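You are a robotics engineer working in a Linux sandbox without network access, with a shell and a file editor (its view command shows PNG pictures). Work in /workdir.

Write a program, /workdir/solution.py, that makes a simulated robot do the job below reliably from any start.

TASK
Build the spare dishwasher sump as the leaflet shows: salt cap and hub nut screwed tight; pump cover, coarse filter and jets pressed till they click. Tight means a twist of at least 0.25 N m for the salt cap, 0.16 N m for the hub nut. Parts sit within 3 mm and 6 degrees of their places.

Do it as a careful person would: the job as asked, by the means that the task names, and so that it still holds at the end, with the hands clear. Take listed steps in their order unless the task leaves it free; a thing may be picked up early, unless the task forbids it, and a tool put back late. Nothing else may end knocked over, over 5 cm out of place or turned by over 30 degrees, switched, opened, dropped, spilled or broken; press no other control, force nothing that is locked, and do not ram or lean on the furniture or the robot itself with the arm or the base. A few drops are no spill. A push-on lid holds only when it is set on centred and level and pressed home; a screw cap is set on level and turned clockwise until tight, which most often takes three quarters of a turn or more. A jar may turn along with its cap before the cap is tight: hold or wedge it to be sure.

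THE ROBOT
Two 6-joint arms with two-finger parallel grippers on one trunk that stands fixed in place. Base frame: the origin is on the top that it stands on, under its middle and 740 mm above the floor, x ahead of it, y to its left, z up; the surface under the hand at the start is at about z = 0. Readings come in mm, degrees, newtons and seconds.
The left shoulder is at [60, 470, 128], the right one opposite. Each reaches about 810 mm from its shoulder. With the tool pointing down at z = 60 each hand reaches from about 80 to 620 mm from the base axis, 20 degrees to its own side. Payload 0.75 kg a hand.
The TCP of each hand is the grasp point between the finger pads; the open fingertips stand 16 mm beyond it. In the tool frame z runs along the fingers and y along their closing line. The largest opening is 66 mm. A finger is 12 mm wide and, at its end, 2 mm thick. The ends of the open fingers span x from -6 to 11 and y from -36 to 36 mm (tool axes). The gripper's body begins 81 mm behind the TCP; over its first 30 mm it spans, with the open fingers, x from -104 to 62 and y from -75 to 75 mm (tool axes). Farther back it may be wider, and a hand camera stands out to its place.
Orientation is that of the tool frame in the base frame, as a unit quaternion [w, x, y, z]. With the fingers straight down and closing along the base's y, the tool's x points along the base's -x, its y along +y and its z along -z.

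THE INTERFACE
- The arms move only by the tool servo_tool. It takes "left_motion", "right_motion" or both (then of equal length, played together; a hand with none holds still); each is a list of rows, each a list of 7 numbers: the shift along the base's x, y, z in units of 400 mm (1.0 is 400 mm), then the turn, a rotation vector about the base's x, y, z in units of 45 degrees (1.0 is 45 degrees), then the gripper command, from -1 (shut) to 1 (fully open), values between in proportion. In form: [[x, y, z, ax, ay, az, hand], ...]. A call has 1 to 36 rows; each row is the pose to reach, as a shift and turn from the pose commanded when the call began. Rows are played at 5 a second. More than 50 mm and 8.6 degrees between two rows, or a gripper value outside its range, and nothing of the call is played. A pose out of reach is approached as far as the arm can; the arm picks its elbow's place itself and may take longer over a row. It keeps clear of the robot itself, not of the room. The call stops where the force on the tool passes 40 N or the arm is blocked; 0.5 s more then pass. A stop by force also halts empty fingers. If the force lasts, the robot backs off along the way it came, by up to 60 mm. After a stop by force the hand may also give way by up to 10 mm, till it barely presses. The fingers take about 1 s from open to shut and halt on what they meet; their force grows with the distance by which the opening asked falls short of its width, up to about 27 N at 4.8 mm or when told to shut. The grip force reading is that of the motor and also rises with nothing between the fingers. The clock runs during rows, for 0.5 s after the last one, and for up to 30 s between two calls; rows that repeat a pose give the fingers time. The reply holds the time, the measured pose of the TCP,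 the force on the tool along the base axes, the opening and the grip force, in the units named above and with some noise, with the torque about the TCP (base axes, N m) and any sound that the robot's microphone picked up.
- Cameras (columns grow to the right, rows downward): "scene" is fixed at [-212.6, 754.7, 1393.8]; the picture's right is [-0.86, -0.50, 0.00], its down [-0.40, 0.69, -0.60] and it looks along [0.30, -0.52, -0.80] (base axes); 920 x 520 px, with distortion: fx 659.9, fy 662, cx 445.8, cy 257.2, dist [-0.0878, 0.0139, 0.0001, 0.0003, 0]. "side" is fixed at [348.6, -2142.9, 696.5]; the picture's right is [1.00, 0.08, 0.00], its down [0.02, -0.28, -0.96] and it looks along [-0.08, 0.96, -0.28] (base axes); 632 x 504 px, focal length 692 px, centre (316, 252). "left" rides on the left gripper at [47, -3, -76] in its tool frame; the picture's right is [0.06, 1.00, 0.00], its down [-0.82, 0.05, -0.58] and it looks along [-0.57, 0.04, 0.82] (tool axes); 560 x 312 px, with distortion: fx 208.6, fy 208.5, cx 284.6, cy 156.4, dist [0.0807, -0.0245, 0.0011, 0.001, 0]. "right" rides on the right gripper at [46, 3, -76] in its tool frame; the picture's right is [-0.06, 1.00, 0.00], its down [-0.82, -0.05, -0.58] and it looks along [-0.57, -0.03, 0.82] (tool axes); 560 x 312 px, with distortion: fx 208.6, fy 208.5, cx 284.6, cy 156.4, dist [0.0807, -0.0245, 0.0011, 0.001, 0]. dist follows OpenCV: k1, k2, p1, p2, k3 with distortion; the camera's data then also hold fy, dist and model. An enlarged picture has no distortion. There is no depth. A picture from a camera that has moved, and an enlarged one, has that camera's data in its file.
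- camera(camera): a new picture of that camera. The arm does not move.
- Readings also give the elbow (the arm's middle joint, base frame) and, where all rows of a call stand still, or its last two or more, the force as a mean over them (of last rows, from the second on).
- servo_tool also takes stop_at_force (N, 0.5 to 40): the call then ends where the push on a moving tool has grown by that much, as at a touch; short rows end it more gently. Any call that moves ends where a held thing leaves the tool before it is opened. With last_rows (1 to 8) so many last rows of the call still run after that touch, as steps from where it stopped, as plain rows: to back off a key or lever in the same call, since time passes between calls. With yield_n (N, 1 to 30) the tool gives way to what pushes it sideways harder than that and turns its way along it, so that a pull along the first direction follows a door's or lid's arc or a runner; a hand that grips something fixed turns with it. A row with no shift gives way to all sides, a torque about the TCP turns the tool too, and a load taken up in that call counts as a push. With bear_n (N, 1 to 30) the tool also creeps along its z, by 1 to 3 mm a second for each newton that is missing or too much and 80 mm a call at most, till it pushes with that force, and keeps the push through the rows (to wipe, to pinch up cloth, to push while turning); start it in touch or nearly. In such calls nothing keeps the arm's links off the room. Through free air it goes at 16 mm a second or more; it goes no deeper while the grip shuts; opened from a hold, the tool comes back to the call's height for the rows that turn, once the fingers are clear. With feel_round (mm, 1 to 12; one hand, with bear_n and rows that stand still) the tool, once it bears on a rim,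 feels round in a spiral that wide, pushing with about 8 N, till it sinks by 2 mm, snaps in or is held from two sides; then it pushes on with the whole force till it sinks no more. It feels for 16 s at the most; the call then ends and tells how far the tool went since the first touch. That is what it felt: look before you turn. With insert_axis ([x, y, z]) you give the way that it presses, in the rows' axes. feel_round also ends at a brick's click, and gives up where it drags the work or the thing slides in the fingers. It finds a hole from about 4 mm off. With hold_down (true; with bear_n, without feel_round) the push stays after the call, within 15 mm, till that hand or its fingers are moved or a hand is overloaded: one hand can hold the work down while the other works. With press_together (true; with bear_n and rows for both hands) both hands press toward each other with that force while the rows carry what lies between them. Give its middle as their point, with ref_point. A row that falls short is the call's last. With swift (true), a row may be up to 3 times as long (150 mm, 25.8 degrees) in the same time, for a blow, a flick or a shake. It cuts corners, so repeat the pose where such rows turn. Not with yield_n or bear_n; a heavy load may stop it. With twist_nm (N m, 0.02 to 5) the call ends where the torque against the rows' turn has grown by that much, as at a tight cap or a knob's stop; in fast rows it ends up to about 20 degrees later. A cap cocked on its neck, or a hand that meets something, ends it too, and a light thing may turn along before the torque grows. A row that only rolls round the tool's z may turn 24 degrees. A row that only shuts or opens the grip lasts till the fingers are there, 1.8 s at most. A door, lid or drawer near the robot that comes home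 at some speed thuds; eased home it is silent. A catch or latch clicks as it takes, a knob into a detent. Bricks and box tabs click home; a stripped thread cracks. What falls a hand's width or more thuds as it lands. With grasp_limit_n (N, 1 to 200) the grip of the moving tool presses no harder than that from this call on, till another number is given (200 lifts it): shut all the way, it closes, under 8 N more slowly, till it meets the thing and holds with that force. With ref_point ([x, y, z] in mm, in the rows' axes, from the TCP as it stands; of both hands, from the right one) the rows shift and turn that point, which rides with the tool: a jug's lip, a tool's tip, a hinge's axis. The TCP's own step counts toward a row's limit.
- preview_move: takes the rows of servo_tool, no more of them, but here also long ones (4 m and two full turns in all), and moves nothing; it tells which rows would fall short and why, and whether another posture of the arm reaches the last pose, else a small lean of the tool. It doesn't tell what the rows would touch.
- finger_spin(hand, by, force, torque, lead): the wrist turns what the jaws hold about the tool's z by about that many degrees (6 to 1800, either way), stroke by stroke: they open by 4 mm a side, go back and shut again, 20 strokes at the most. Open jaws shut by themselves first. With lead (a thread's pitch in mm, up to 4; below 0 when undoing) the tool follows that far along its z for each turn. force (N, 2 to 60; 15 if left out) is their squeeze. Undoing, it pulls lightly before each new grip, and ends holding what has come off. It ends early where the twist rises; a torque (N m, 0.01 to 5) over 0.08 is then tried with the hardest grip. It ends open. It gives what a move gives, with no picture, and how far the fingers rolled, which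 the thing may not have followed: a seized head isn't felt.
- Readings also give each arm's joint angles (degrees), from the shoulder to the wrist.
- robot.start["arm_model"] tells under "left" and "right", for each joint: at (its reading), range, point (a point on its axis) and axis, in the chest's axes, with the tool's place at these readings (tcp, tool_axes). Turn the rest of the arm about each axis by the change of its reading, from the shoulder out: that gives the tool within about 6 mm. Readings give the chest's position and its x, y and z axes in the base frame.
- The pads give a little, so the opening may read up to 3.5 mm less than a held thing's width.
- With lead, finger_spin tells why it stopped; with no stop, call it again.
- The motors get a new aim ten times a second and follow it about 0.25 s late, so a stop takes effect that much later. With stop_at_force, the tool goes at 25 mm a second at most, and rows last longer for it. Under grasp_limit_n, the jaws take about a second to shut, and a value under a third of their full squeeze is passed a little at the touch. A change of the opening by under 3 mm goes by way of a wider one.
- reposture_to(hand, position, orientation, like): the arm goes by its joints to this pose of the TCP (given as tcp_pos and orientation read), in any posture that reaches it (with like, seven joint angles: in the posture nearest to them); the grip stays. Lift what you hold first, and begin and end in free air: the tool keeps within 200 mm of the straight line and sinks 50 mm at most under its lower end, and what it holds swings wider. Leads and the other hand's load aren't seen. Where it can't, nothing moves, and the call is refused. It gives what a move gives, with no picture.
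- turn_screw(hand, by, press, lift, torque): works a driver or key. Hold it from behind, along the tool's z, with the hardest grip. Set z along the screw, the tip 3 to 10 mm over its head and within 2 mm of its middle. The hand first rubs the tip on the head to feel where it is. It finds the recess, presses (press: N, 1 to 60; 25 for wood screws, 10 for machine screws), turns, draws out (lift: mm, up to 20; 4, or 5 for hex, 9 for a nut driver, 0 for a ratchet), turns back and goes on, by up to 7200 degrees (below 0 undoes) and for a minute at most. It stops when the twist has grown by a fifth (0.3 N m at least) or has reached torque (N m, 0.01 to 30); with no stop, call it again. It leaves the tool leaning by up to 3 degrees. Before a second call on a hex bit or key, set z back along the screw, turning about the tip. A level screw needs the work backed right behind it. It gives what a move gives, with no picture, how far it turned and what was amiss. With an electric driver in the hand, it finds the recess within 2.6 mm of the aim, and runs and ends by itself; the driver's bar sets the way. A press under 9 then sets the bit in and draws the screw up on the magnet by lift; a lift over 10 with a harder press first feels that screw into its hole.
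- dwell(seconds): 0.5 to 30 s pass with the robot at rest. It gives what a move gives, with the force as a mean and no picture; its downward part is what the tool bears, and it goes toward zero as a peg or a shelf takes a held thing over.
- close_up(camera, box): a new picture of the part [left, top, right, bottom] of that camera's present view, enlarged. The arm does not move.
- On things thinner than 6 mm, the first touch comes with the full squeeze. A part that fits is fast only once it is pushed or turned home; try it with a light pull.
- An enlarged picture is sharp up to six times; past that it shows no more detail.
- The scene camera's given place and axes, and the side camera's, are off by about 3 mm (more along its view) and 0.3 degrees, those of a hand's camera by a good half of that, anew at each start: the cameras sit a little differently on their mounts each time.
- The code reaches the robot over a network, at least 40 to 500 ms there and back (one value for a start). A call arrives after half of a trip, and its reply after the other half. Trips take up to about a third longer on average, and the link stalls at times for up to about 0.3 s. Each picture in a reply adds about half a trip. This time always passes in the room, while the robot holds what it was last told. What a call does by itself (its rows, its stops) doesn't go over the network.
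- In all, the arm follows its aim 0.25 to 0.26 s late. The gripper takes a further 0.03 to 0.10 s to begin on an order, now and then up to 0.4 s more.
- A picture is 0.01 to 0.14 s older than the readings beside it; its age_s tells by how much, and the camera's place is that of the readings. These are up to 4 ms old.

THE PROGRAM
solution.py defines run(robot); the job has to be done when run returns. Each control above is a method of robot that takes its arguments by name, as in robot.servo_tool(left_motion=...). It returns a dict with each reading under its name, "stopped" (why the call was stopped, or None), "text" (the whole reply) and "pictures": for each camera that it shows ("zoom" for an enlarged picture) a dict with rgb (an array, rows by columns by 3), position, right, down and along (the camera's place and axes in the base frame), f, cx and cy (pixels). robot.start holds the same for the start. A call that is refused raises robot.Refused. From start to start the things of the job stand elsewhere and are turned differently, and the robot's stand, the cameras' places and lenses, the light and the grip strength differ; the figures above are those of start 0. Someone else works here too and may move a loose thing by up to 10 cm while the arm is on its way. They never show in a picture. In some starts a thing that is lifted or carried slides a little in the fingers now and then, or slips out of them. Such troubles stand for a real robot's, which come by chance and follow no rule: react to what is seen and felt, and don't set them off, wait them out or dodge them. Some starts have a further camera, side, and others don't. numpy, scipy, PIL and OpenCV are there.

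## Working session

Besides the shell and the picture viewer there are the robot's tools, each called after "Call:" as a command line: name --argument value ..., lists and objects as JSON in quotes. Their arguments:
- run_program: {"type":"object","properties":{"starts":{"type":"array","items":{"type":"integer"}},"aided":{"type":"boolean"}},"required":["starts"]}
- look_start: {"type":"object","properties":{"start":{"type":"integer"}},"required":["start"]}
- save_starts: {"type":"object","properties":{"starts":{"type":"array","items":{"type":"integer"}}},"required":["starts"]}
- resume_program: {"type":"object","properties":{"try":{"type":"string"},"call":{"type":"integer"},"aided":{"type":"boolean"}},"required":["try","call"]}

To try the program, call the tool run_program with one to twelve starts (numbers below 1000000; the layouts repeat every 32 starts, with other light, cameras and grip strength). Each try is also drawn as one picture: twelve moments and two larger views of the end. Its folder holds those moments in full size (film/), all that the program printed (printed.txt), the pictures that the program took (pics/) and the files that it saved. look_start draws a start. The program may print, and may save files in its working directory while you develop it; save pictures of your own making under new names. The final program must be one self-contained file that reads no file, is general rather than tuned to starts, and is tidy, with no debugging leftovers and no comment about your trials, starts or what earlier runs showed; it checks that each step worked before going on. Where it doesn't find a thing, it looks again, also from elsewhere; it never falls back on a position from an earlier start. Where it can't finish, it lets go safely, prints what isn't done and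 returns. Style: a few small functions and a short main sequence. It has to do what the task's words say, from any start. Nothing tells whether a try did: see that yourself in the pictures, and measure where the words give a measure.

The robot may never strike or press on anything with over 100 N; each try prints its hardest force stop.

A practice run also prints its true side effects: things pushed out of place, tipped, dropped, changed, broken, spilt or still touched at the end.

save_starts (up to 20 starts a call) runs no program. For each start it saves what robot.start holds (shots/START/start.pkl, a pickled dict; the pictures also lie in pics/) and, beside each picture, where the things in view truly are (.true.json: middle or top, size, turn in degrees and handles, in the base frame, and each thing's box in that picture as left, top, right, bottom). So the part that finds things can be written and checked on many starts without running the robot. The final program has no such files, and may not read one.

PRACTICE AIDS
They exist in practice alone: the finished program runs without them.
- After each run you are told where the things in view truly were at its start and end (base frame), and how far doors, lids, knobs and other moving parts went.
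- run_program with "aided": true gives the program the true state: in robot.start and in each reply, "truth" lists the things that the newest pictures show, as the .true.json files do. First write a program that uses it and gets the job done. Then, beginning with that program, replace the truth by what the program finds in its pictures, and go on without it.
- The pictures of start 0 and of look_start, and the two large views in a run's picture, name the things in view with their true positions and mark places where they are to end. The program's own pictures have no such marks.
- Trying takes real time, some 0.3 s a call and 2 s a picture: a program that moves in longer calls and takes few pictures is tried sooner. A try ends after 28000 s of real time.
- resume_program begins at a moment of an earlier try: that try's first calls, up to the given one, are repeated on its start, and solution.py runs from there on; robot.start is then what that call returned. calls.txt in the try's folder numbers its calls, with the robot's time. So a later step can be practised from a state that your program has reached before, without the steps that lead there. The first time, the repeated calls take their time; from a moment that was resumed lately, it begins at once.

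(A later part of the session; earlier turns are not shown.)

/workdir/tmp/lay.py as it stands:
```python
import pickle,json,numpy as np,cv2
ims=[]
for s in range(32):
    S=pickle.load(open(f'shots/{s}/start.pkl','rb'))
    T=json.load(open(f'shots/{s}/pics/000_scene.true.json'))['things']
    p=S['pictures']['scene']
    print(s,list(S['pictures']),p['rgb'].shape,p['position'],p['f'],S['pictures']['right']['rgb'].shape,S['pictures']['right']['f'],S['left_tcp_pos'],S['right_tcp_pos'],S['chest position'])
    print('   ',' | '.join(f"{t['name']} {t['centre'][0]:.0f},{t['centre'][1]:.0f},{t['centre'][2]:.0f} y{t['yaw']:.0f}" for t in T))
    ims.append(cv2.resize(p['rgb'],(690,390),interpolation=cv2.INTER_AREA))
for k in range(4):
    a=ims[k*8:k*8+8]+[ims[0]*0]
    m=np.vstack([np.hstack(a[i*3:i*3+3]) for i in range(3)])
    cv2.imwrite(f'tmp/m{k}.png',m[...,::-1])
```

View /workdir/tmp/m0.png

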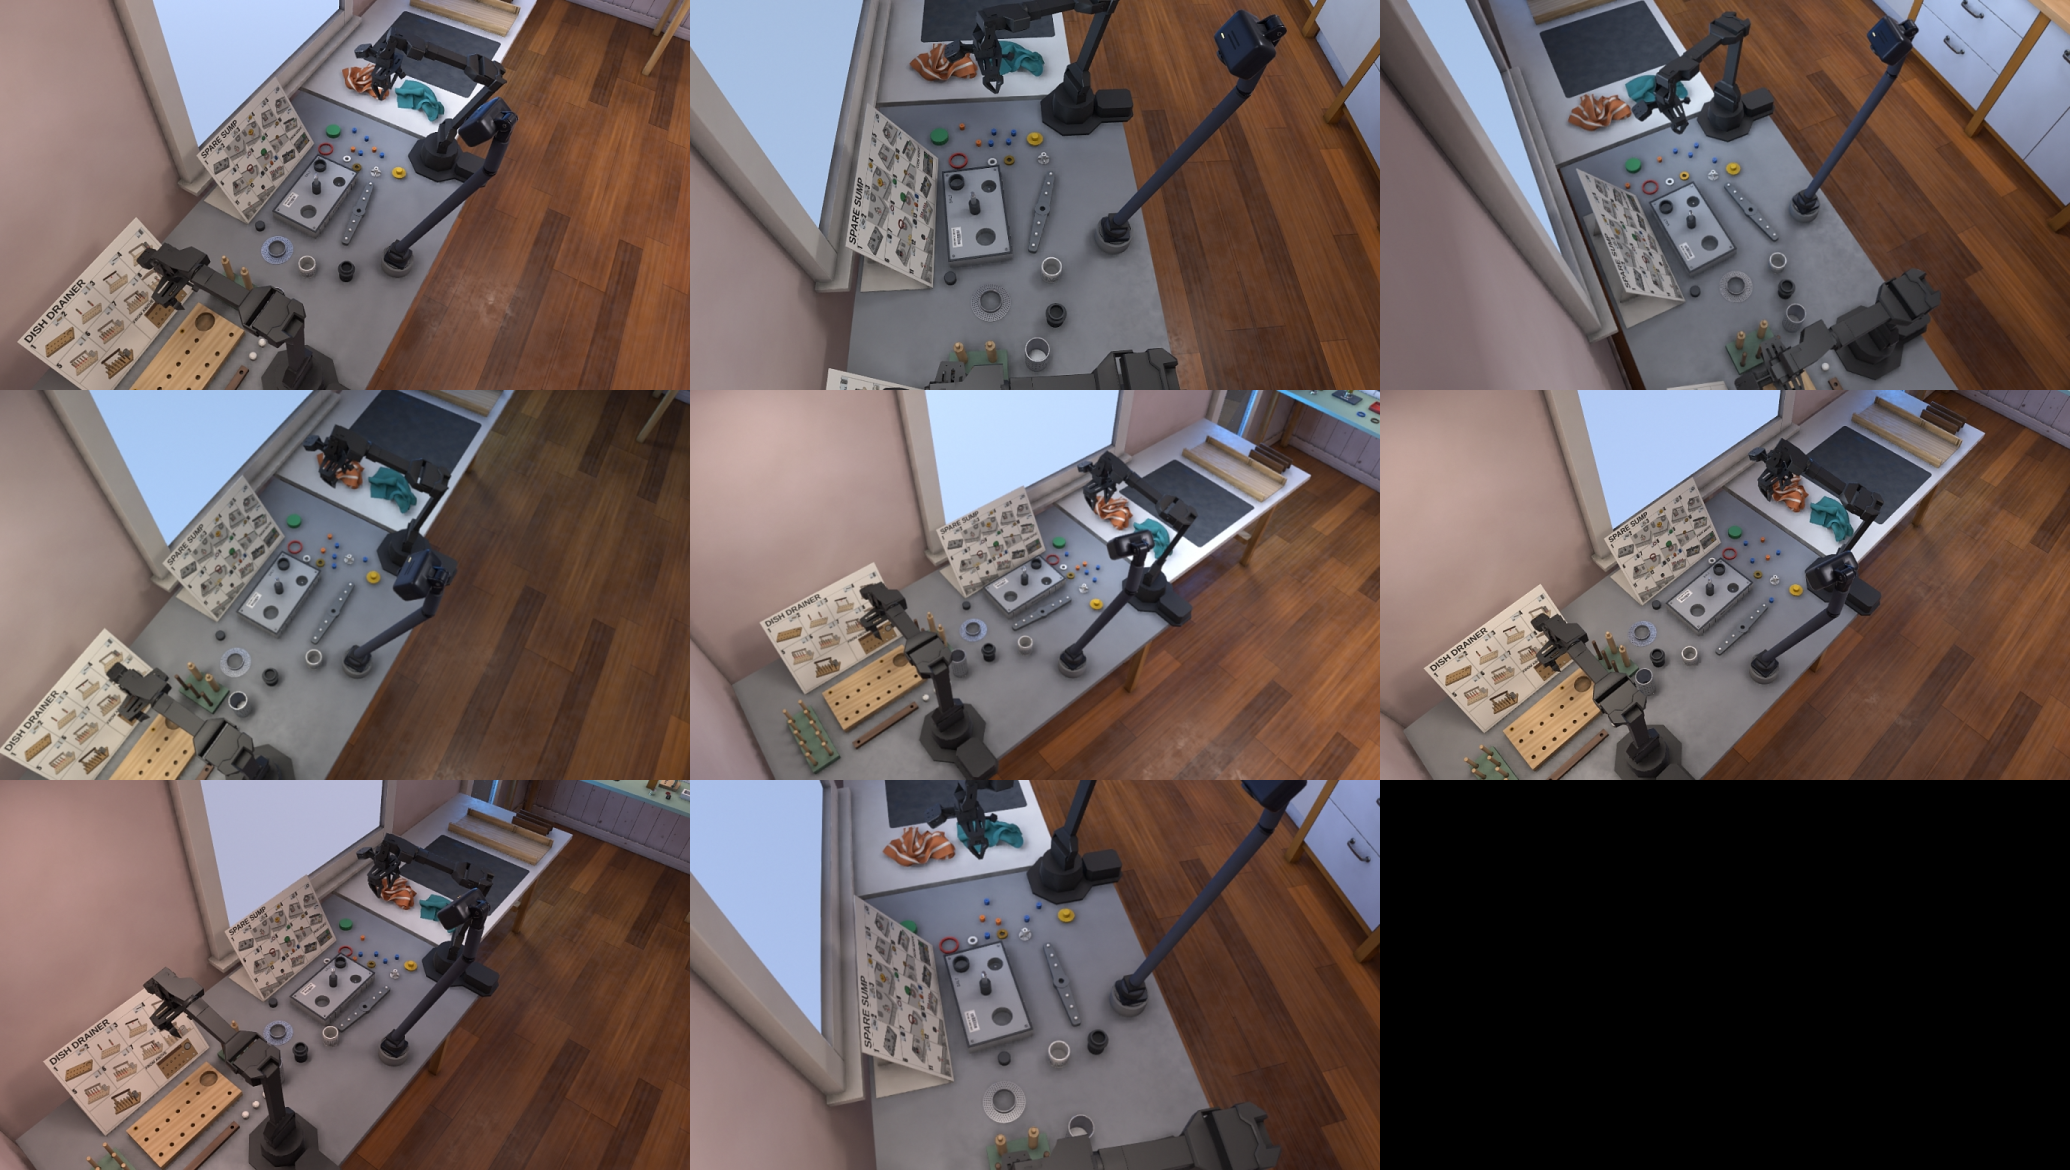

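View /workdir/tmp/m3.png

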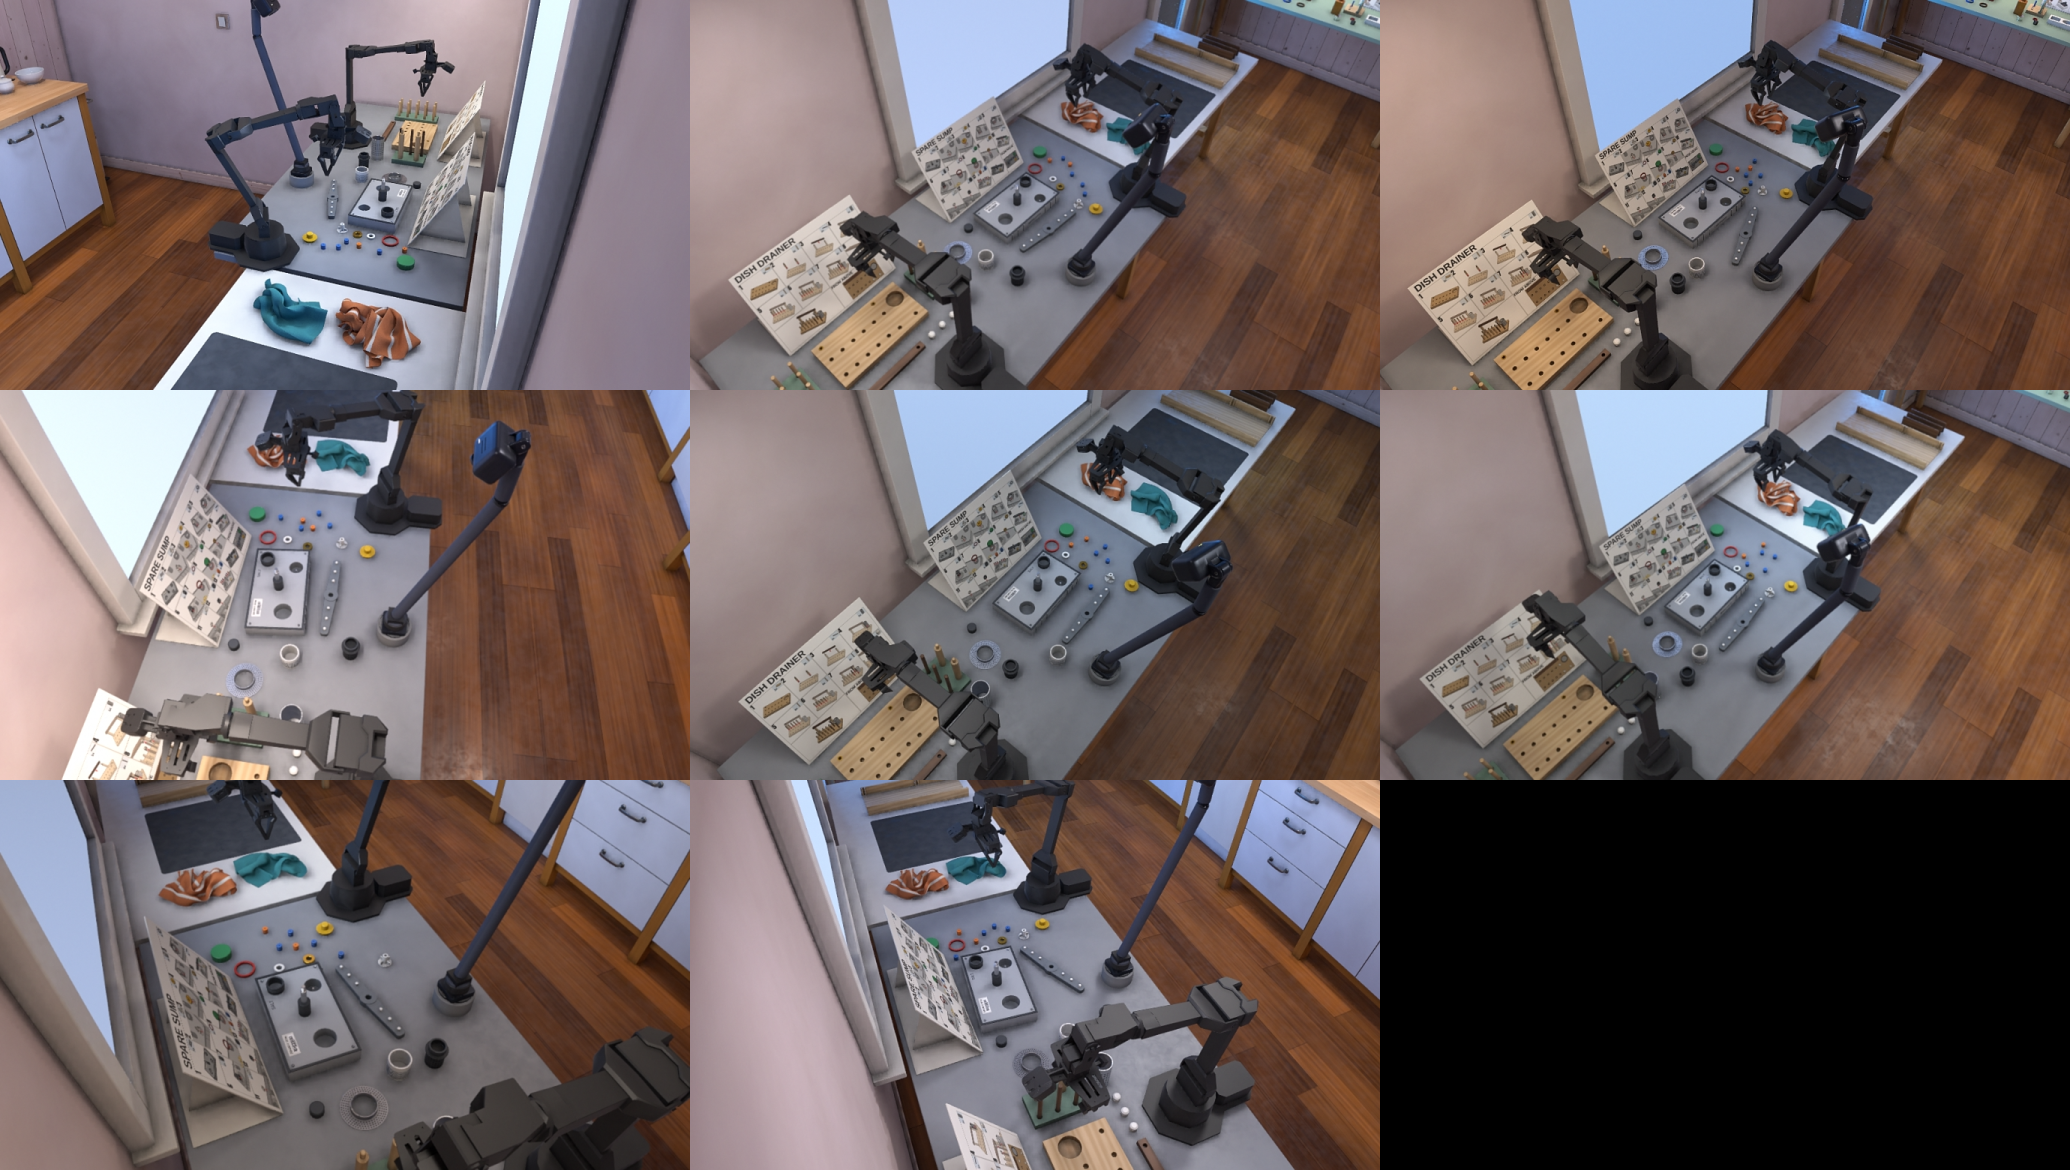

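```bash
cd /workdir; cat > solution.py <<'E'
import numpy as np, cv2
def save(n,p): cv2.imwrite(n+'.png',p['rgb'][...,::-1])
def run(robot):
    r=robot.close_up(camera='scene',box=[230,130,370,340]); print(r['text']); print({k:(v.shape if k=='rgb' else v) for k,v in r['pictures']['zoom'].items()})
    r=robot.close_up(camera='scene',box=[330,200,480,370])
    r=robot.close_up(camera='scene',box=[320,120,540,240])
    r=robot.close_up(camera='scene',box=[330,290,520,420])
    r=robot.camera(camera='right'); print(r['text'])
    r=robot.servo_tool(right_motion=[[0,0.1,0,0,0,0,1]]); print(r['text']); print(r.keys()); print(r['pictures'].keys())
    r=robot.preview_move(right_motion=[[0,1,0,0,0,0,1]]); print(r['text'])
    print([m for m in dir(robot) if not m.startswith('_')])
E
```

```text
(no output)
```

Call:
run_program --starts '[27]' --aided true

```text
start 27: the program ran to its end; ended at 4 s after 7 calls; force stops 0; side effects: none; picture: runs/003_start27/film.png
truly, at the start (base frame, mm): sump base middle [351.0, -87.0, 66.0], turned -84.0 degrees; pump impeller middle [189.0, -307.0, 14.0], turned -101.0 degrees; fine filter middle [278.0, 130.0, 25.0], turned -88.0 degrees; flat sieve middle [394.0, 207.0, 8.0], turned -102.0 degrees; salt seal middle [437.0, -301.0, 4.0], turned -94.0 degrees; thrust ring middle [299.0, -279.0, 5.0], turned -86.0 degrees; spray arm middle [196.0, -94.0, 12.0], turned -91.0 degrees; hub washer middle [370.0, -299.0, 4.0], turned -82.0 degrees; pump cover middle [102.0, -282.0, 14.0], turned -88.0 degrees; coarse filter middle [115.0, 85.0, 32.0], turned -98.0 degrees; salt cap middle [494.0, -393.0, 10.0], turned -79.0 degrees; hub nut middle [448.0, 108.0, 10.0], turned -68.0 degrees; blue jet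 middle [239.0, -376.0, 8.0], turned -94.0 degrees; blue jet middle [284.0, -426.0, 8.0], turned -116.0 degrees; blue jet middle [333.0, -351.0, 8.0], turned -93.0 degrees; blue jet middle [411.0, -390.0, 8.0], turned -105.0 degrees
truly, at the end (base frame, mm): sump base middle [351.0, -87.0, 66.0], turned -84.0 degrees; pump impeller middle [189.0, -307.0, 14.0], turned -101.0 degrees; fine filter middle [278.0, 130.0, 25.0], turned -88.0 degrees; flat sieve middle [394.0, 207.0, 8.0], turned -102.0 degrees; salt seal middle [437.0, -301.0, 4.0], turned -94.0 degrees; thrust ring middle [299.0, -279.0, 5.0], turned -86.0 degrees; spray arm middle [196.0, -94.0, 12.0], turned -91.0 degrees; hub washer middle [370.0, -299.0, 4.0], turned -82.0 degrees; pump cover middle [102.0, -282.0, 14.0], turned -88.0 degrees; coarse filter middle [115.0, 85.0, 32.0], turned -98.0 degrees; salt cap middle [494.0, -393.0, 10.0], turned -79.0 degrees; hub nut middle [448.0, 108.0, 10.0], turned -68.0 degrees; blue jet middle [239.0, -376.0, 8.0], turned -94.0 degrees; blue jet middle [284.0, -426.0, 8.0], turned -116.0 degrees; blue jet middle [333.0, -351.0, 8.0], turned -93.0 degrees; blue jet middle [411.0, -390.0, 8.0], turned -105.0 degrees
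2.44 times; it has an f, cx and cy of its own
{'position': array([  71.8,  725.1, 1279.6]), 'right': array([-0.9906, -0.1365,  0.    ]), 'down': array([-0.1119,  0.8125, -0.5721]), 'along': array([ 0.0781, -0.5668, -0.8201]), 'f': 1611.2, 'cx': 819.6, 'cy': 313.7, 'age_s': 0.072, 'rgb': (518, 920, 3)}
taken
clock: 3.2
left_tcp_pos: [396.4, 471.0, 260.3]
left_orientation: [-0.006, -0.001, 1.0, 0.0]
left_force: [1.9, 0.3, 2.3]
left_torque: [-0.08, 0.09, 0.0]
left_finger_gap: 66.2
left_gripper_force: 0.0
left_joint angles: [-0.1, -3.7, 0.0, 88.1, 0.0, 96.3, -0.1]
left_elbow: [99.7, 468.5, 434.8]
right_tcp_pos: [318.0, -299.8, 265.3]
right_orientation: [-0.004, -0.002, 1.0, -0.003]
right_force: [-6.3, -4.2, -5.8]
right_torque: [-0.05, -0.1, 0.0]
right_finger_gap: 66.2
right_gripper_force: 0.0
right_joint angles: [33.4, -8.8, 0.0, 92.8, 0.0, 96.6, 33.2]
right_elbow: [71.9, -459.9, 433.9]
right joints allow a turn about the tool's z of: [140.0, -200.0]
chest position: [-0.1, 0.1, 127.9]
chest axes: [[1.0, 0.0, 0.0], [0.0, 1.0, 0.0], [0.0, 0.0, 1.0]]
dict_keys(['stopped', 'text', 'clock', 'left_tcp_pos', 'left_orientation', 'left_force', 'left_torque', 'left_finger_gap', 'left_gripper_force', 'left_joint angles', 'left_elbow', 'right_tcp_pos', 'right_orientation', 'right_force', 'right_torque', 'right_finger_gap', 'right_gripper_force', 'right_joint angles', 'right_elbow', "right joints allow a turn about the tool's z of", 'chest position', 'chest axes', 'truth', 'pictures'])
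dict_keys([])
right hand would fall short: row 1 (row 1: the arm is stretched; short by 143.0 mm and 0.0 degrees; no clear posture reaches the last pose from here)
['Refused', 'start']
```

Call:
look_start --start 27

```text
clock: 0.0
left_tcp_pos: [396.4, 470.8, 260.5]
left_orientation: [-0.006, -0.001, 1.0, 0.0]
left_force: [0.0, -0.1, -1.1]
left_torque: [0.04, -0.01, -0.01]
left_finger_gap: 66.2
left_gripper_force: 0.1
left_joint angles: [-0.1, -3.7, 0.0, 88.1, 0.0, 96.3, -0.1]
left_elbow: [99.7, 468.5, 434.8]
right_tcp_pos: [320.7, -336.3, 266.0]
right_orientation: [-0.005, -0.001, 1.0, -0.003]
right_force: [-0.2, 0.5, 0.1]
right_torque: [0.01, 0.0, 0.01]
right_finger_gap: 66.2
right_gripper_force: 0.0
right_joint angles: [27.2, -11.7, 0.0, 95.6, -0.1, 96.9, 27.1]
right_elbow: [58.4, -469.5, 432.7]
chest position: [-0.1, 0.1, 127.9]
chest axes: [[1.0, 0.0, 0.0], [0.0, 1.0, 0.0], [0.0, 0.0, 1.0]]
pictures: runs/004_start27/pics/000_scene.png, runs/004_start27/pics/000_right.png, runs/004_start27/pics/000_left.png, runs/004_start27/pics/000_side.png
```

```bash
cd /workdir; ls -R runs/003_start27; cat runs/003_start27/calls.txt; cat runs/003_start27/printed.txt | head -40
```

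```text
runs/003_start27:
calls.txt
film
film.png
pics
printed.txt
solution.py

runs/003_start27/film:
00_0s.png
01_0s.png
02_0s.png
03_0s.png
04_0s.png
05_0s.png
06_4s.png
07_4s.png
08_4s.png
09_4s.png
10_4s.png
11_4s.png

runs/003_start27/pics:
000_left.json
000_left.png
000_right.json
000_right.png
000_scene.json
000_scene.png
000_side.json
000_side.png
001_zoom.json
001_zoom.png
002_zoom.json
002_zoom.png
003_zoom.json
003_zoom.png
004_zoom.json
004_zoom.png
005_right.json
005_right.png
1 0.2 s close_up
2 0.7 s close_up
3 1.1 s close_up
4 1.6 s close_up
5 2.0 s camera
6 3.2 s servo_tool
7 3.5 s preview_move
2.44 times; it has an f, cx and cy of its own
{'position': array([  71.8,  725.1, 1279.6]), 'right': array([-0.9906, -0.1365,  0.    ]), 'down': array([-0.1119,  0.8125, -0.5721]), 'along': array([ 0.0781, -0.5668, -0.8201]), 'f': 1611.2, 'cx': 819.6, 'cy': 313.7, 'age_s': 0.072, 'rgb': (518, 920, 3)}
taken
clock: 3.2
left_tcp_pos: [396.4, 471.0, 260.3]
left_orientation: [-0.006, -0.001, 1.0, 0.0]
left_force: [1.9, 0.3, 2.3]
left_torque: [-0.08, 0.09, 0.0]
left_finger_gap: 66.2
left_gripper_force: 0.0
left_joint angles: [-0.1, -3.7, 0.0, 88.1, 0.0, 96.3, -0.1]
left_elbow: [99.7, 468.5, 434.8]
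right_tcp_pos: [318.0, -299.8, 265.3]
right_orientation: [-0.004, -0.002, 1.0, -0.003]
right_force: [-6.3, -4.2, -5.8]
right_torque: [-0.05, -0.1, 0.0]
right_finger_gap: 66.2
right_gripper_force: 0.0
right_joint angles: [33.4, -8.8, 0.0, 92.8, 0.0, 96.6, 33.2]
right_elbow: [71.9, -459.9, 433.9]
right joints allow a turn about the tool's z of: [140.0, -200.0]
chest position: [-0.1, 0.1, 127.9]
chest axes: [[1.0, 0.0, 0.0], [0.0, 1.0, 0.0], [0.0, 0.0, 1.0]]
dict_keys(['stopped', 'text', 'clock', 'left_tcp_pos', 'left_orientation', 'left_force', 'left_torque', 'left_finger_gap', 'left_gripper_force', 'left_joint angles', 'left_elbow', 'right_tcp_pos', 'right_orientation', 'right_force', 'right_torque', 'right_finger_gap', 'right_gripper_force', 'right_joint angles', 'right_elbow', "right joints allow a turn about the tool's z of", 'chest position', 'chest axes', 'truth', 'pictures'])
dict_keys([])
right hand would fall short: row 1 (row 1: the arm is stretched; short by 143.0 mm and 0.0 degrees; no clear posture reaches the last pose from here)
['Refused', 'start']
```

View /workdir/runs/003_start27/film.png

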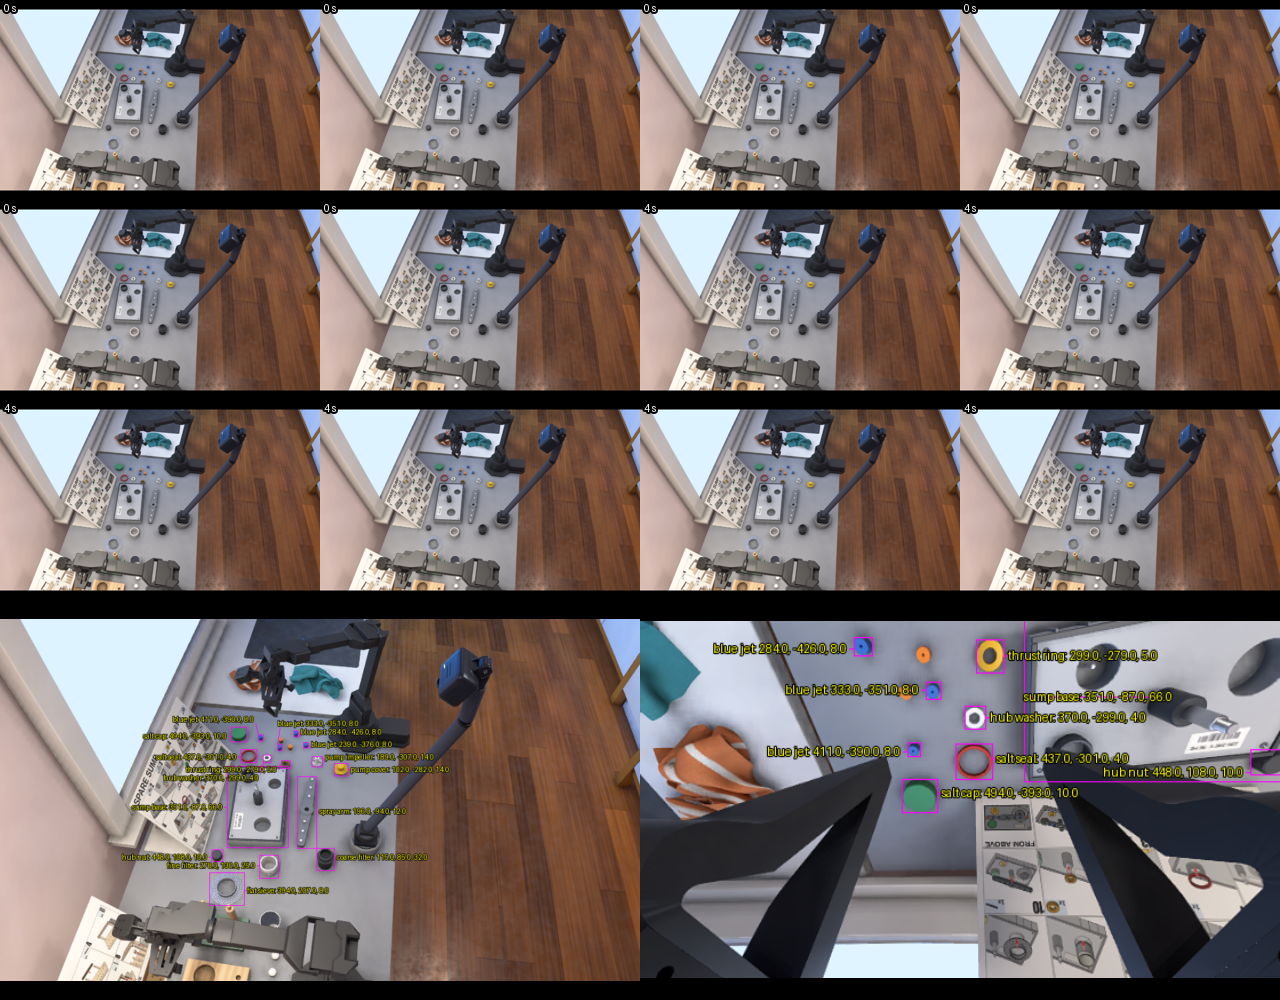

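```bash
cd /workdir; python3 -c "
import cv2,numpy as np
a=[cv2.imread(f'runs/003_start27/pics/00{i}_zoom.png') for i in range(1,5)]
print([x.shape for x in a])
a=[cv2.resize(x,(920,518)) for x in a]
cv2.imwrite('tmp/a.png',np.vstack([np.hstack(a[:2]),np.hstack(a[2:])]))"; cat runs/003_start27/pics/00?_zoom.json; head -c 1500 runs/003_start27/printed.txt
```

```text
[(518, 920, 3), (518, 920, 3), (518, 920, 3), (518, 920, 3)]
{"position": [71.8, 725.1, 1279.6], "right": [-0.9906, -0.1365, 0.0], "down": [-0.1119, 0.8125, -0.5721], "along": [0.0781, -0.5668, -0.8201], "f": 1611.2, "cx": 819.6, "cy": 313.7, "age_s": 0.072}{"position": [71.8, 725.1, 1279.6], "right": [-0.9906, -0.1365, 0.0], "down": [-0.1119, 0.8125, -0.5721], "along": [0.0781, -0.5668, -0.8201], "f": 2006.2, "cx": 584.7, "cy": 173.8, "age_s": 0.067}{"position": [71.8, 725.1, 1279.6], "right": [-0.9906, -0.1365, 0.0], "down": [-0.1119, 0.8125, -0.5721], "along": [0.0781, -0.5668, -0.8201], "f": 2741.1, "cx": 526.4, "cy": 580.4, "age_s": 0.098}{"position": [71.8, 725.1, 1279.6], "right": [-0.9906, -0.1365, 0.0], "down": [-0.1119, 0.8125, -0.5721], "along": [0.0781, -0.5668, -0.8201], "f": 2609.6, "cx": 543.3, "cy": -129.5, "age_s": 0.083}2.44 times; it has an f, cx and cy of its own
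{'position': array([  71.8,  725.1, 1279.6]), 'right': array([-0.9906, -0.1365,  0.    ]), 'down': array([-0.1119,  0.8125, -0.5721]), 'along': array([ 0.0781, -0.5668, -0.8201]), 'f': 1611.2, 'cx': 819.6, 'cy': 313.7, 'age_s': 0.072, 'rgb': (518, 920, 3)}
taken
clock: 3.2
left_tcp_pos: [396.4, 471.0, 260.3]
left_orientation: [-0.006, -0.001, 1.0, 0.0]
left_force: [1.9, 0.3, 2.3]
left_torque: [-0.08, 0.09, 0.0]
left_finger_gap: 66.2
left_gripper_force: 0.0
left_joint angles: [-0.1, -3.7, 0.0, 88.1, 0.0, 96.3, -0.1]
left_elbow: [99.7, 468.5, 434.8]
right_tcp_pos: [318.0, -299.8, 265.3]
right_orientation: [-0.004, -0.002, 1.0, -0.003]
right_force: [-6.3, -4.2, -5.8]
right_torque: [-0.05, -0.1, 0.0]
right_finger_gap: 66.2
right_gripper_force: 0.0
right_joint angles: [33.4, -8.8, 0.0, 92.8, 0.0, 96.6, 33.2]
right_elbow: [71.9, -459.9, 433.9]
right joints allow a turn about the tool's z of: [140.0, -200.0]
chest position: [-0.1, 0.1, 127.9]
chest axes: [[1.0, 0.0, 0.0], [0.0, 1.0, 0.0], [0.0, 0.0, 1.0]]
dict_keys(['stopped', 'text', 'clock', 'left_tcp_pos', 'left_orientation', 'left_force', 'left_torque', 'left_finger_gap', 'left_gripper_force', 'left_joint angles', 'left_elbow', 'right_tcp_pos', 'right_orientation', 'right_force', 'right_torque', 'right_finger_gap', 'right_gripper_force', 'right_joint angles', 'right_elbow', "right joints allow a turn about the tool's z of", 'chest position', 'chest axes', 'truth', 'pictures'])
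dict_k
```

View /workdir/tmp/a.png

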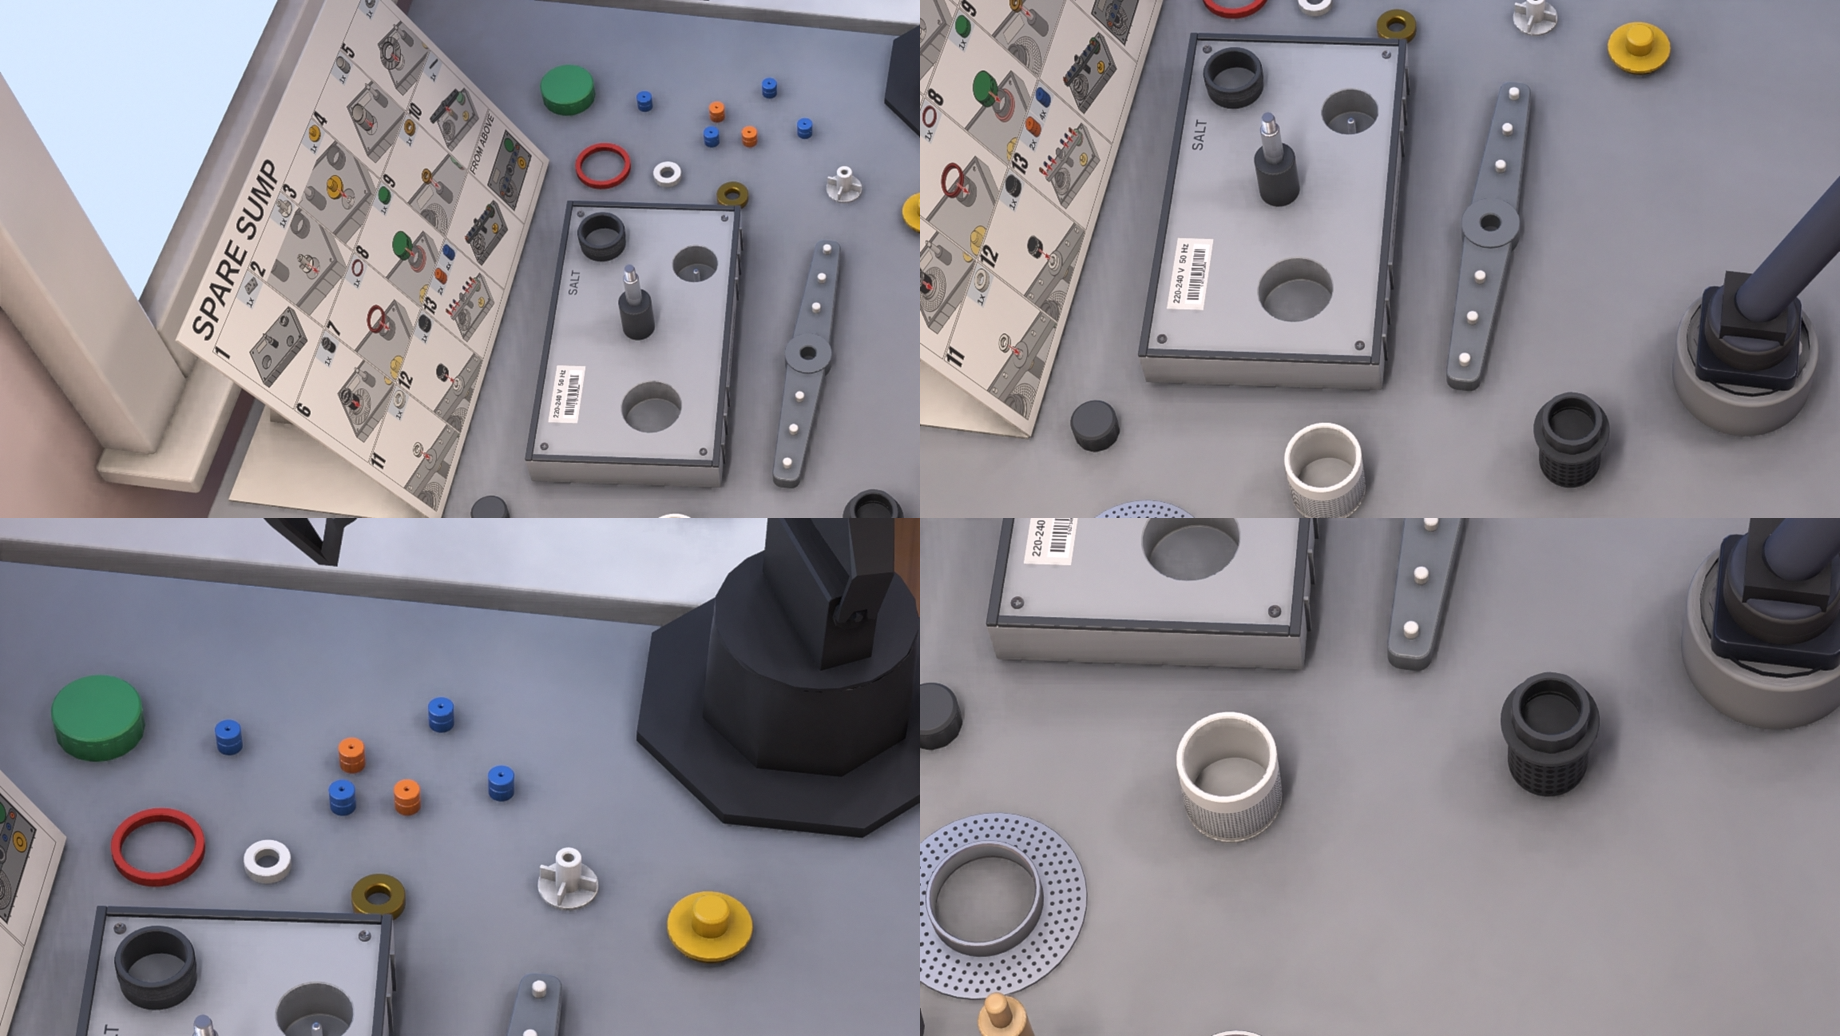

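```bash
cd /workdir; cat > solution.py <<'E'
import numpy as np, cv2
def run(robot):
    s=robot.start
    p=np.array(s['right_tcp_pos']); t=np.array([330,-120,260])
    n=10
    rows=[list((t-p)*k/n/400)+[0,-35/45*k/n,0,1] for k in range(1,n+1)]
    r=robot.servo_tool(right_motion=rows); print(r['text'])
    r=robot.camera(camera='right')
    for y in (0,70,140):
      for x in (130,230,330):
        robot.close_up(camera='right',box=[x,y,x+125,y+70])
    print(r['truth'])
E
```

```text
(no output)
```

Call:
run_program --starts '[27]' --aided true

```text
start 27: the program ran to its end; ended at 8 s after 11 calls; force stops 0; side effects: none; picture: runs/005_start27/film.png
truly, at the start (base frame, mm): sump base middle [351.0, -87.0, 66.0], turned -84.0 degrees; pump impeller middle [189.0, -307.0, 14.0], turned -101.0 degrees; fine filter middle [278.0, 130.0, 25.0], turned -88.0 degrees; flat sieve middle [394.0, 207.0, 8.0], turned -102.0 degrees; salt seal middle [437.0, -301.0, 4.0], turned -94.0 degrees; thrust ring middle [299.0, -279.0, 5.0], turned -86.0 degrees; spray arm middle [196.0, -94.0, 12.0], turned -91.0 degrees; hub washer middle [370.0, -299.0, 4.0], turned -82.0 degrees; pump cover middle [102.0, -282.0, 14.0], turned -88.0 degrees; coarse filter middle [115.0, 85.0, 32.0], turned -98.0 degrees; salt cap middle [494.0, -393.0, 10.0], turned -79.0 degrees; hub nut middle [448.0, 108.0, 10.0], turned -68.0 degrees; blue jet middle [239.0, -376.0, 8.0], turned -94.0 degrees; blue jet middle [284.0, -426.0, 8.0], turned -116.0 degrees; blue jet middle [333.0, -351.0, 8.0], turned -93.0 degrees; blue jet middle [411.0, -390.0, 8.0], turned -105.0 degrees
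truly, at the end (base frame, mm): sump base middle [351.0, -87.0, 66.0], turned -84.0 degrees; pump impeller middle [189.0, -307.0, 14.0], turned -101.0 degrees; fine filter middle [278.0, 130.0, 25.0], turned -88.0 degrees; flat sieve middle [394.0, 207.0, 8.0], turned -102.0 degrees; salt seal middle [437.0, -301.0, 4.0], turned -94.0 degrees; thrust ring middle [299.0, -279.0, 5.0], turned -86.0 degrees; spray arm middle [196.0, -94.0, 12.0], turned -91.0 degrees; hub washer middle [370.0, -299.0, 4.0], turned -82.0 degrees; pump cover middle [102.0, -282.0, 14.0], turned -88.0 degrees; coarse filter middle [115.0, 85.0, 32.0], turned -98.0 degrees; salt cap middle [494.0, -393.0, 10.0], turned -79.0 degrees; hub nut middle [448.0, 108.0, 10.0], turned -68.0 degrees; blue jet middle [239.0, -376.0, 8.0], turned -94.0 degrees; blue jet middle [411.0, -390.0, 8.0], turned -105.0 degrees; glass peg middle [375.0, 365.0, 74.0], turned -90.0 degrees; glass peg middle [425.0, 365.0, 74.0], turned -90.0 degrees
7, 0.18, -0.08]
right_finger_gap: 66.2
right_gripper_force: 0.0
right_joint angles: [66.1, 4.5, 0.0, 85.7, -32.1, 77.6, 69.4]
right_elbow: [93.5, -394.2, 421.4]
right joints allow a turn about the tool's z of: [100.0, -240.0]
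chest position: [-0.1, 0.1, 127.9]
chest axes: [[1.0, 0.0, 0.0], [0.0, 1.0, 0.0], [0.0, 0.0, 1.0]]
[{'name': 'sump base', 'centre': [351.0, -87.0, 66.0], 'size': [290.0, 172.0, 132.0], 'yaw': -84.0, 'tilt': 0, 'foot_top_z': [0.0, 132.0]}, {'name': 'pump impeller', 'centre': [189.0, -307.0, 14.0], 'size': [36.0, 36.0, 28.0], 'yaw': -101.0, 'tilt': 0, 'foot_top_z': [0.0, 28.0]}, {'name': 'fine filter', 'centre': [278.0, 130.0, 25.0], 'size': [52.0, 52.0, 50.0], 'yaw': -88.0, 'tilt': 0, 'foot_top_z': [0.0, 50.0]}, {'name': 'flat sieve', 'centre': [394.0, 207.0, 8.0], 'size': [104.0, 104.0, 16.0], 'yaw': -102.0, 'tilt': 0, 'foot_top_z': [0.0, 16.0]}, {'name': 'salt seal', 'centre': [437.0, -301.0, 4.0], 'size': [56.0, 56.0, 8.0], 'yaw': -94.0, 'tilt': 0, 'foot_top_z': [0.0, 8.0]}, {'name': 'thrust ring', 'centre': [299.0, -279.0, 5.0], 'size': [32.0, 32.0, 9.0], 'yaw': -86.0, 'tilt': 0, 'foot_top_z': [0.0, 9.0]}, {'name': 'spray arm', 'centre': [196.0, -94.0, 12.0], 'size': [270.0, 44.0, 24.0], 'yaw': -91.0, 'tilt': 0, 'foot_top_z': [0.0, 24.0]}, {'name': 'hub washer', 'centre': [370.0, -299.0, 4.0], 'size': [28.0, 28.0, 8.0], 'yaw': -82.0, 'tilt': 0, 'foot_top_z': [0.0, 8.0]}, {'name': 'pump cover', 'centre': [102.0, -282.0, 14.0], 'size': [50.0, 50.0, 27.0], 'yaw': -88.0, 'tilt': 0, 'foot_top_z': [0.0, 27.0]}, {'name': 'coarse filter', 'centre': [115.0, 85.0, 32.0], 'size': [52.0, 52.0, 64.0], 'yaw': -98.0, 'tilt': 0, 'foot_top_z': [0.0, 64.0]}, {'name': 'salt cap', 'centre': [494.0, -393.0, 10.0], 'size': [56.0, 56.0, 20.0], 'yaw': -79.0, 'tilt': 0, 'foot_top_z': [0.0, 20.0]}, {'name': 'hub nut', 'centre': [448.0, 108.0, 10.0], 'size': [32.0, 32.0, 20.0], 'yaw': -68.0, 'tilt': 0, 'foot_top_z': [0.0, 20.0]}, {'name': 'blue jet', 'centre': [239.0, -376.0, 8.0], 'size': [16.0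, 16.0, 16.0], 'yaw': -94.0, 'tilt': 0, 'foot_top_z': [0.0, 16.0]}, {'name': 'blue jet', 'centre': [284.0, -426.0, 8.0], 'size': [16.0, 16.0, 16.0], 'yaw': -116.0, 'tilt': 0, 'foot_top_z': [0.0, 16.0]}, {'name': 'blue jet', 'centre': [333.0, -351.0, 8.0], 'size': [16.0, 16.0, 16.0], 'yaw': -93.0, 'tilt': 0, 'foot_top_z': [0.0, 16.0]}, {'name': 'blue jet', 'centre': [411.0, -390.0, 8.0], 'size': [16.0, 16.0, 16.0], 'yaw': -105.0, 'tilt': 0, 'foot_top_z': [0.0, 16.0]}]
```

```bash
cd /workdir; ls runs/005_start27/pics/*png; cat runs/005_start27/pics/002*json; python3 -c "
import cv2,numpy as np,glob
a=[cv2.imread(f) for f in sorted(glob.glob('runs/005_start27/pics/*zoom.png'))]
print([x.shape for x in a])
cv2.imwrite('tmp/a.png',np.vstack([np.hstack(a[i*3:i*3+3]) for i in range(3)])[::-1,::-1])"
```

```text
runs/005_start27/pics/000_left.png
runs/005_start27/pics/000_right.png
runs/005_start27/pics/000_scene.png
runs/005_start27/pics/000_side.png
runs/005_start27/pics/002_right.png
runs/005_start27/pics/003_zoom.png
runs/005_start27/pics/004_zoom.png
runs/005_start27/pics/005_zoom.png
runs/005_start27/pics/006_zoom.png
runs/005_start27/pics/007_zoom.png
runs/005_start27/pics/009_zoom.png
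runs/005_start27/pics/010_zoom.png
runs/005_start27/pics/011_zoom.png
runs/005_start27/pics/012_zoom.png
{"position": [245.9, -118.5, 292.9], "right": [0.05, 0.9987, 0.0136], "down": [0.3513, -0.0304, 0.9357], "along": [0.9349, -0.042, -0.3525], "f": 208.6, "cx": 284.6, "cy": 156.4, "fy": 208.5, "dist": [0.0807, -0.0245, 0.0011, 0.001, 0], "model": "radial", "age_s": 0.047}[(312, 560, 3), (312, 560, 3), (312, 560, 3), (312, 560, 3), (312, 560, 3), (312, 560, 3), (312, 560, 3), (312, 560, 3), (312, 560, 3)]
```

View /workdir/tmp/a.png

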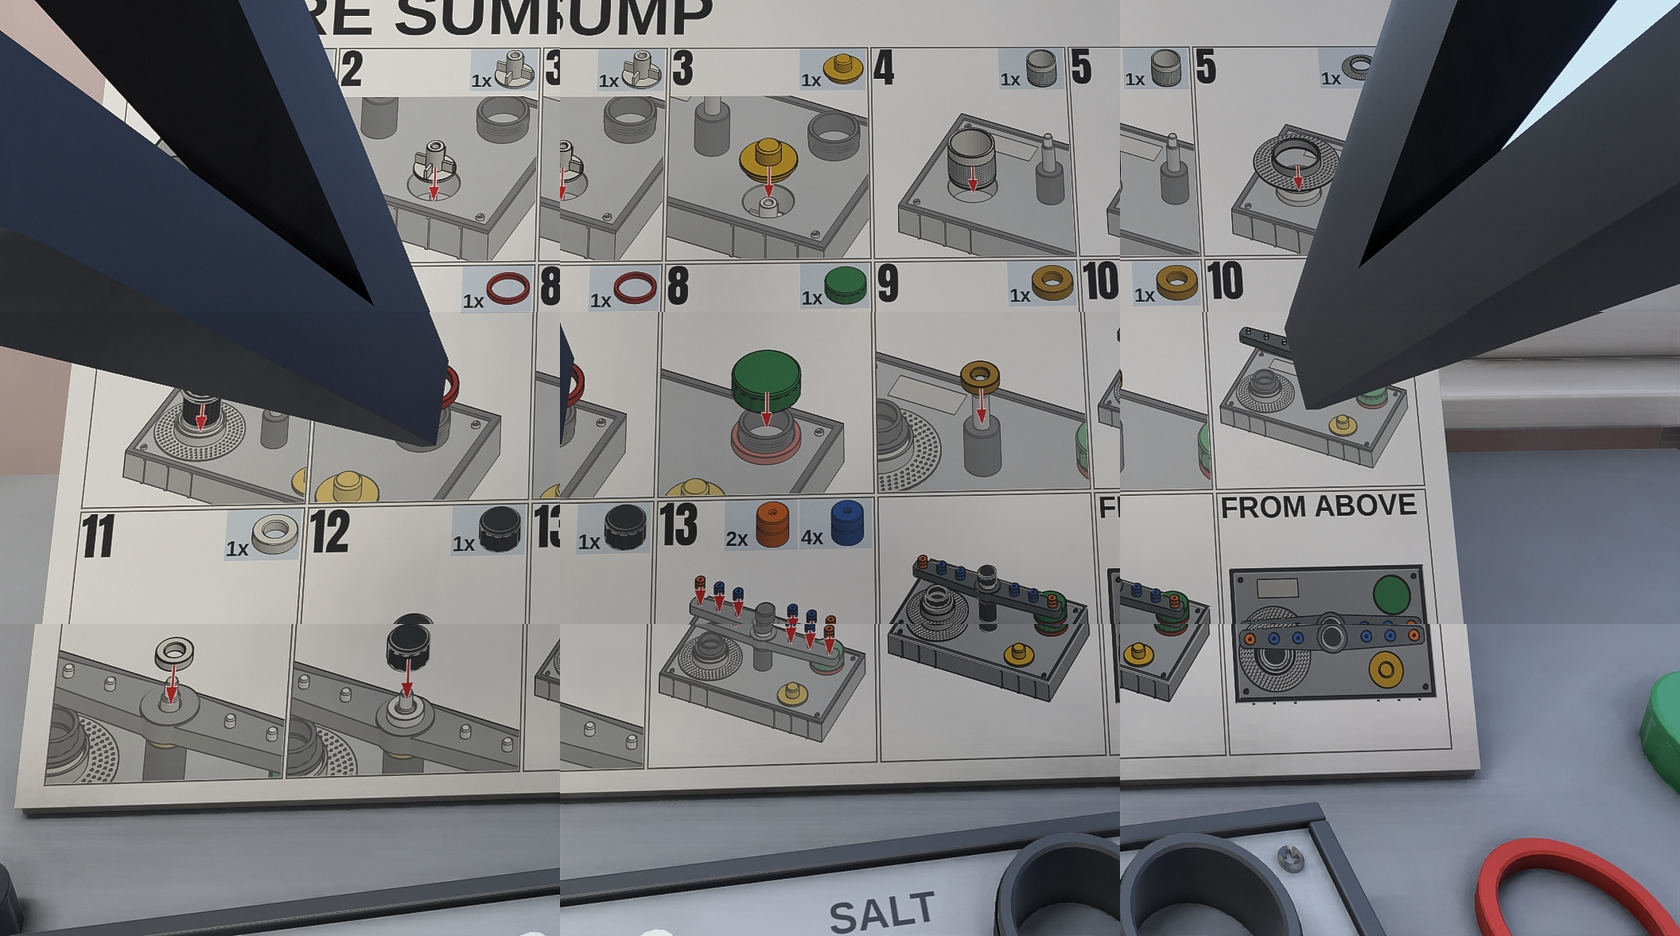

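View /workdir/runs/005_start27/pics/001_right.png

```text
The path /workdir/runs/005_start27/pics/001_right.png does not exist. Please provide a valid path.
```

```bash
cd /workdir
cat > solution.py <<'E'
import numpy as np, cv2, pickle
def proj(p,X):
    d=np.array(X)-p['position']; x,y,z=d@p['right'],d@p['down'],d@p['along']; x/=z;y/=z
    r=x*x+y*y; k=p.get('dist',[0,0]); s=1+k[0]*r+k[1]*r*r
    return p['cx']+p['f']*x*s,p['cy']+p.get('fy',p['f'])*y*s
def run(robot):
    s=robot.start; out=[]
    T=s['truth']; c=np.array(T[0]['centre'])
    for cam in ('scene',):
        p=s['pictures'][cam]; H,W=p['rgb'].shape[:2]
        for X,z in ((c*[1,1,0.7],3),(c*[1,1,0.7]+[0,-80,0],6),(c*[1,1,0.7]+[0,80,0],6),([190,-90,10],4.5),([230,-310,10],6),([400,-330,10],6),([180,150,25],6),([390,150,10],6)):
            u,v=proj(p,X)
            r=robot.close_up(camera=cam,box=[u-W/2/z,v-H/2/z,u+W/2/z,v+H/2/z]); out.append(r['pictures']['zoom'])
    pickle.dump((T,out),open('geo.pkl','wb'))
E
```

```text
(no output)
```

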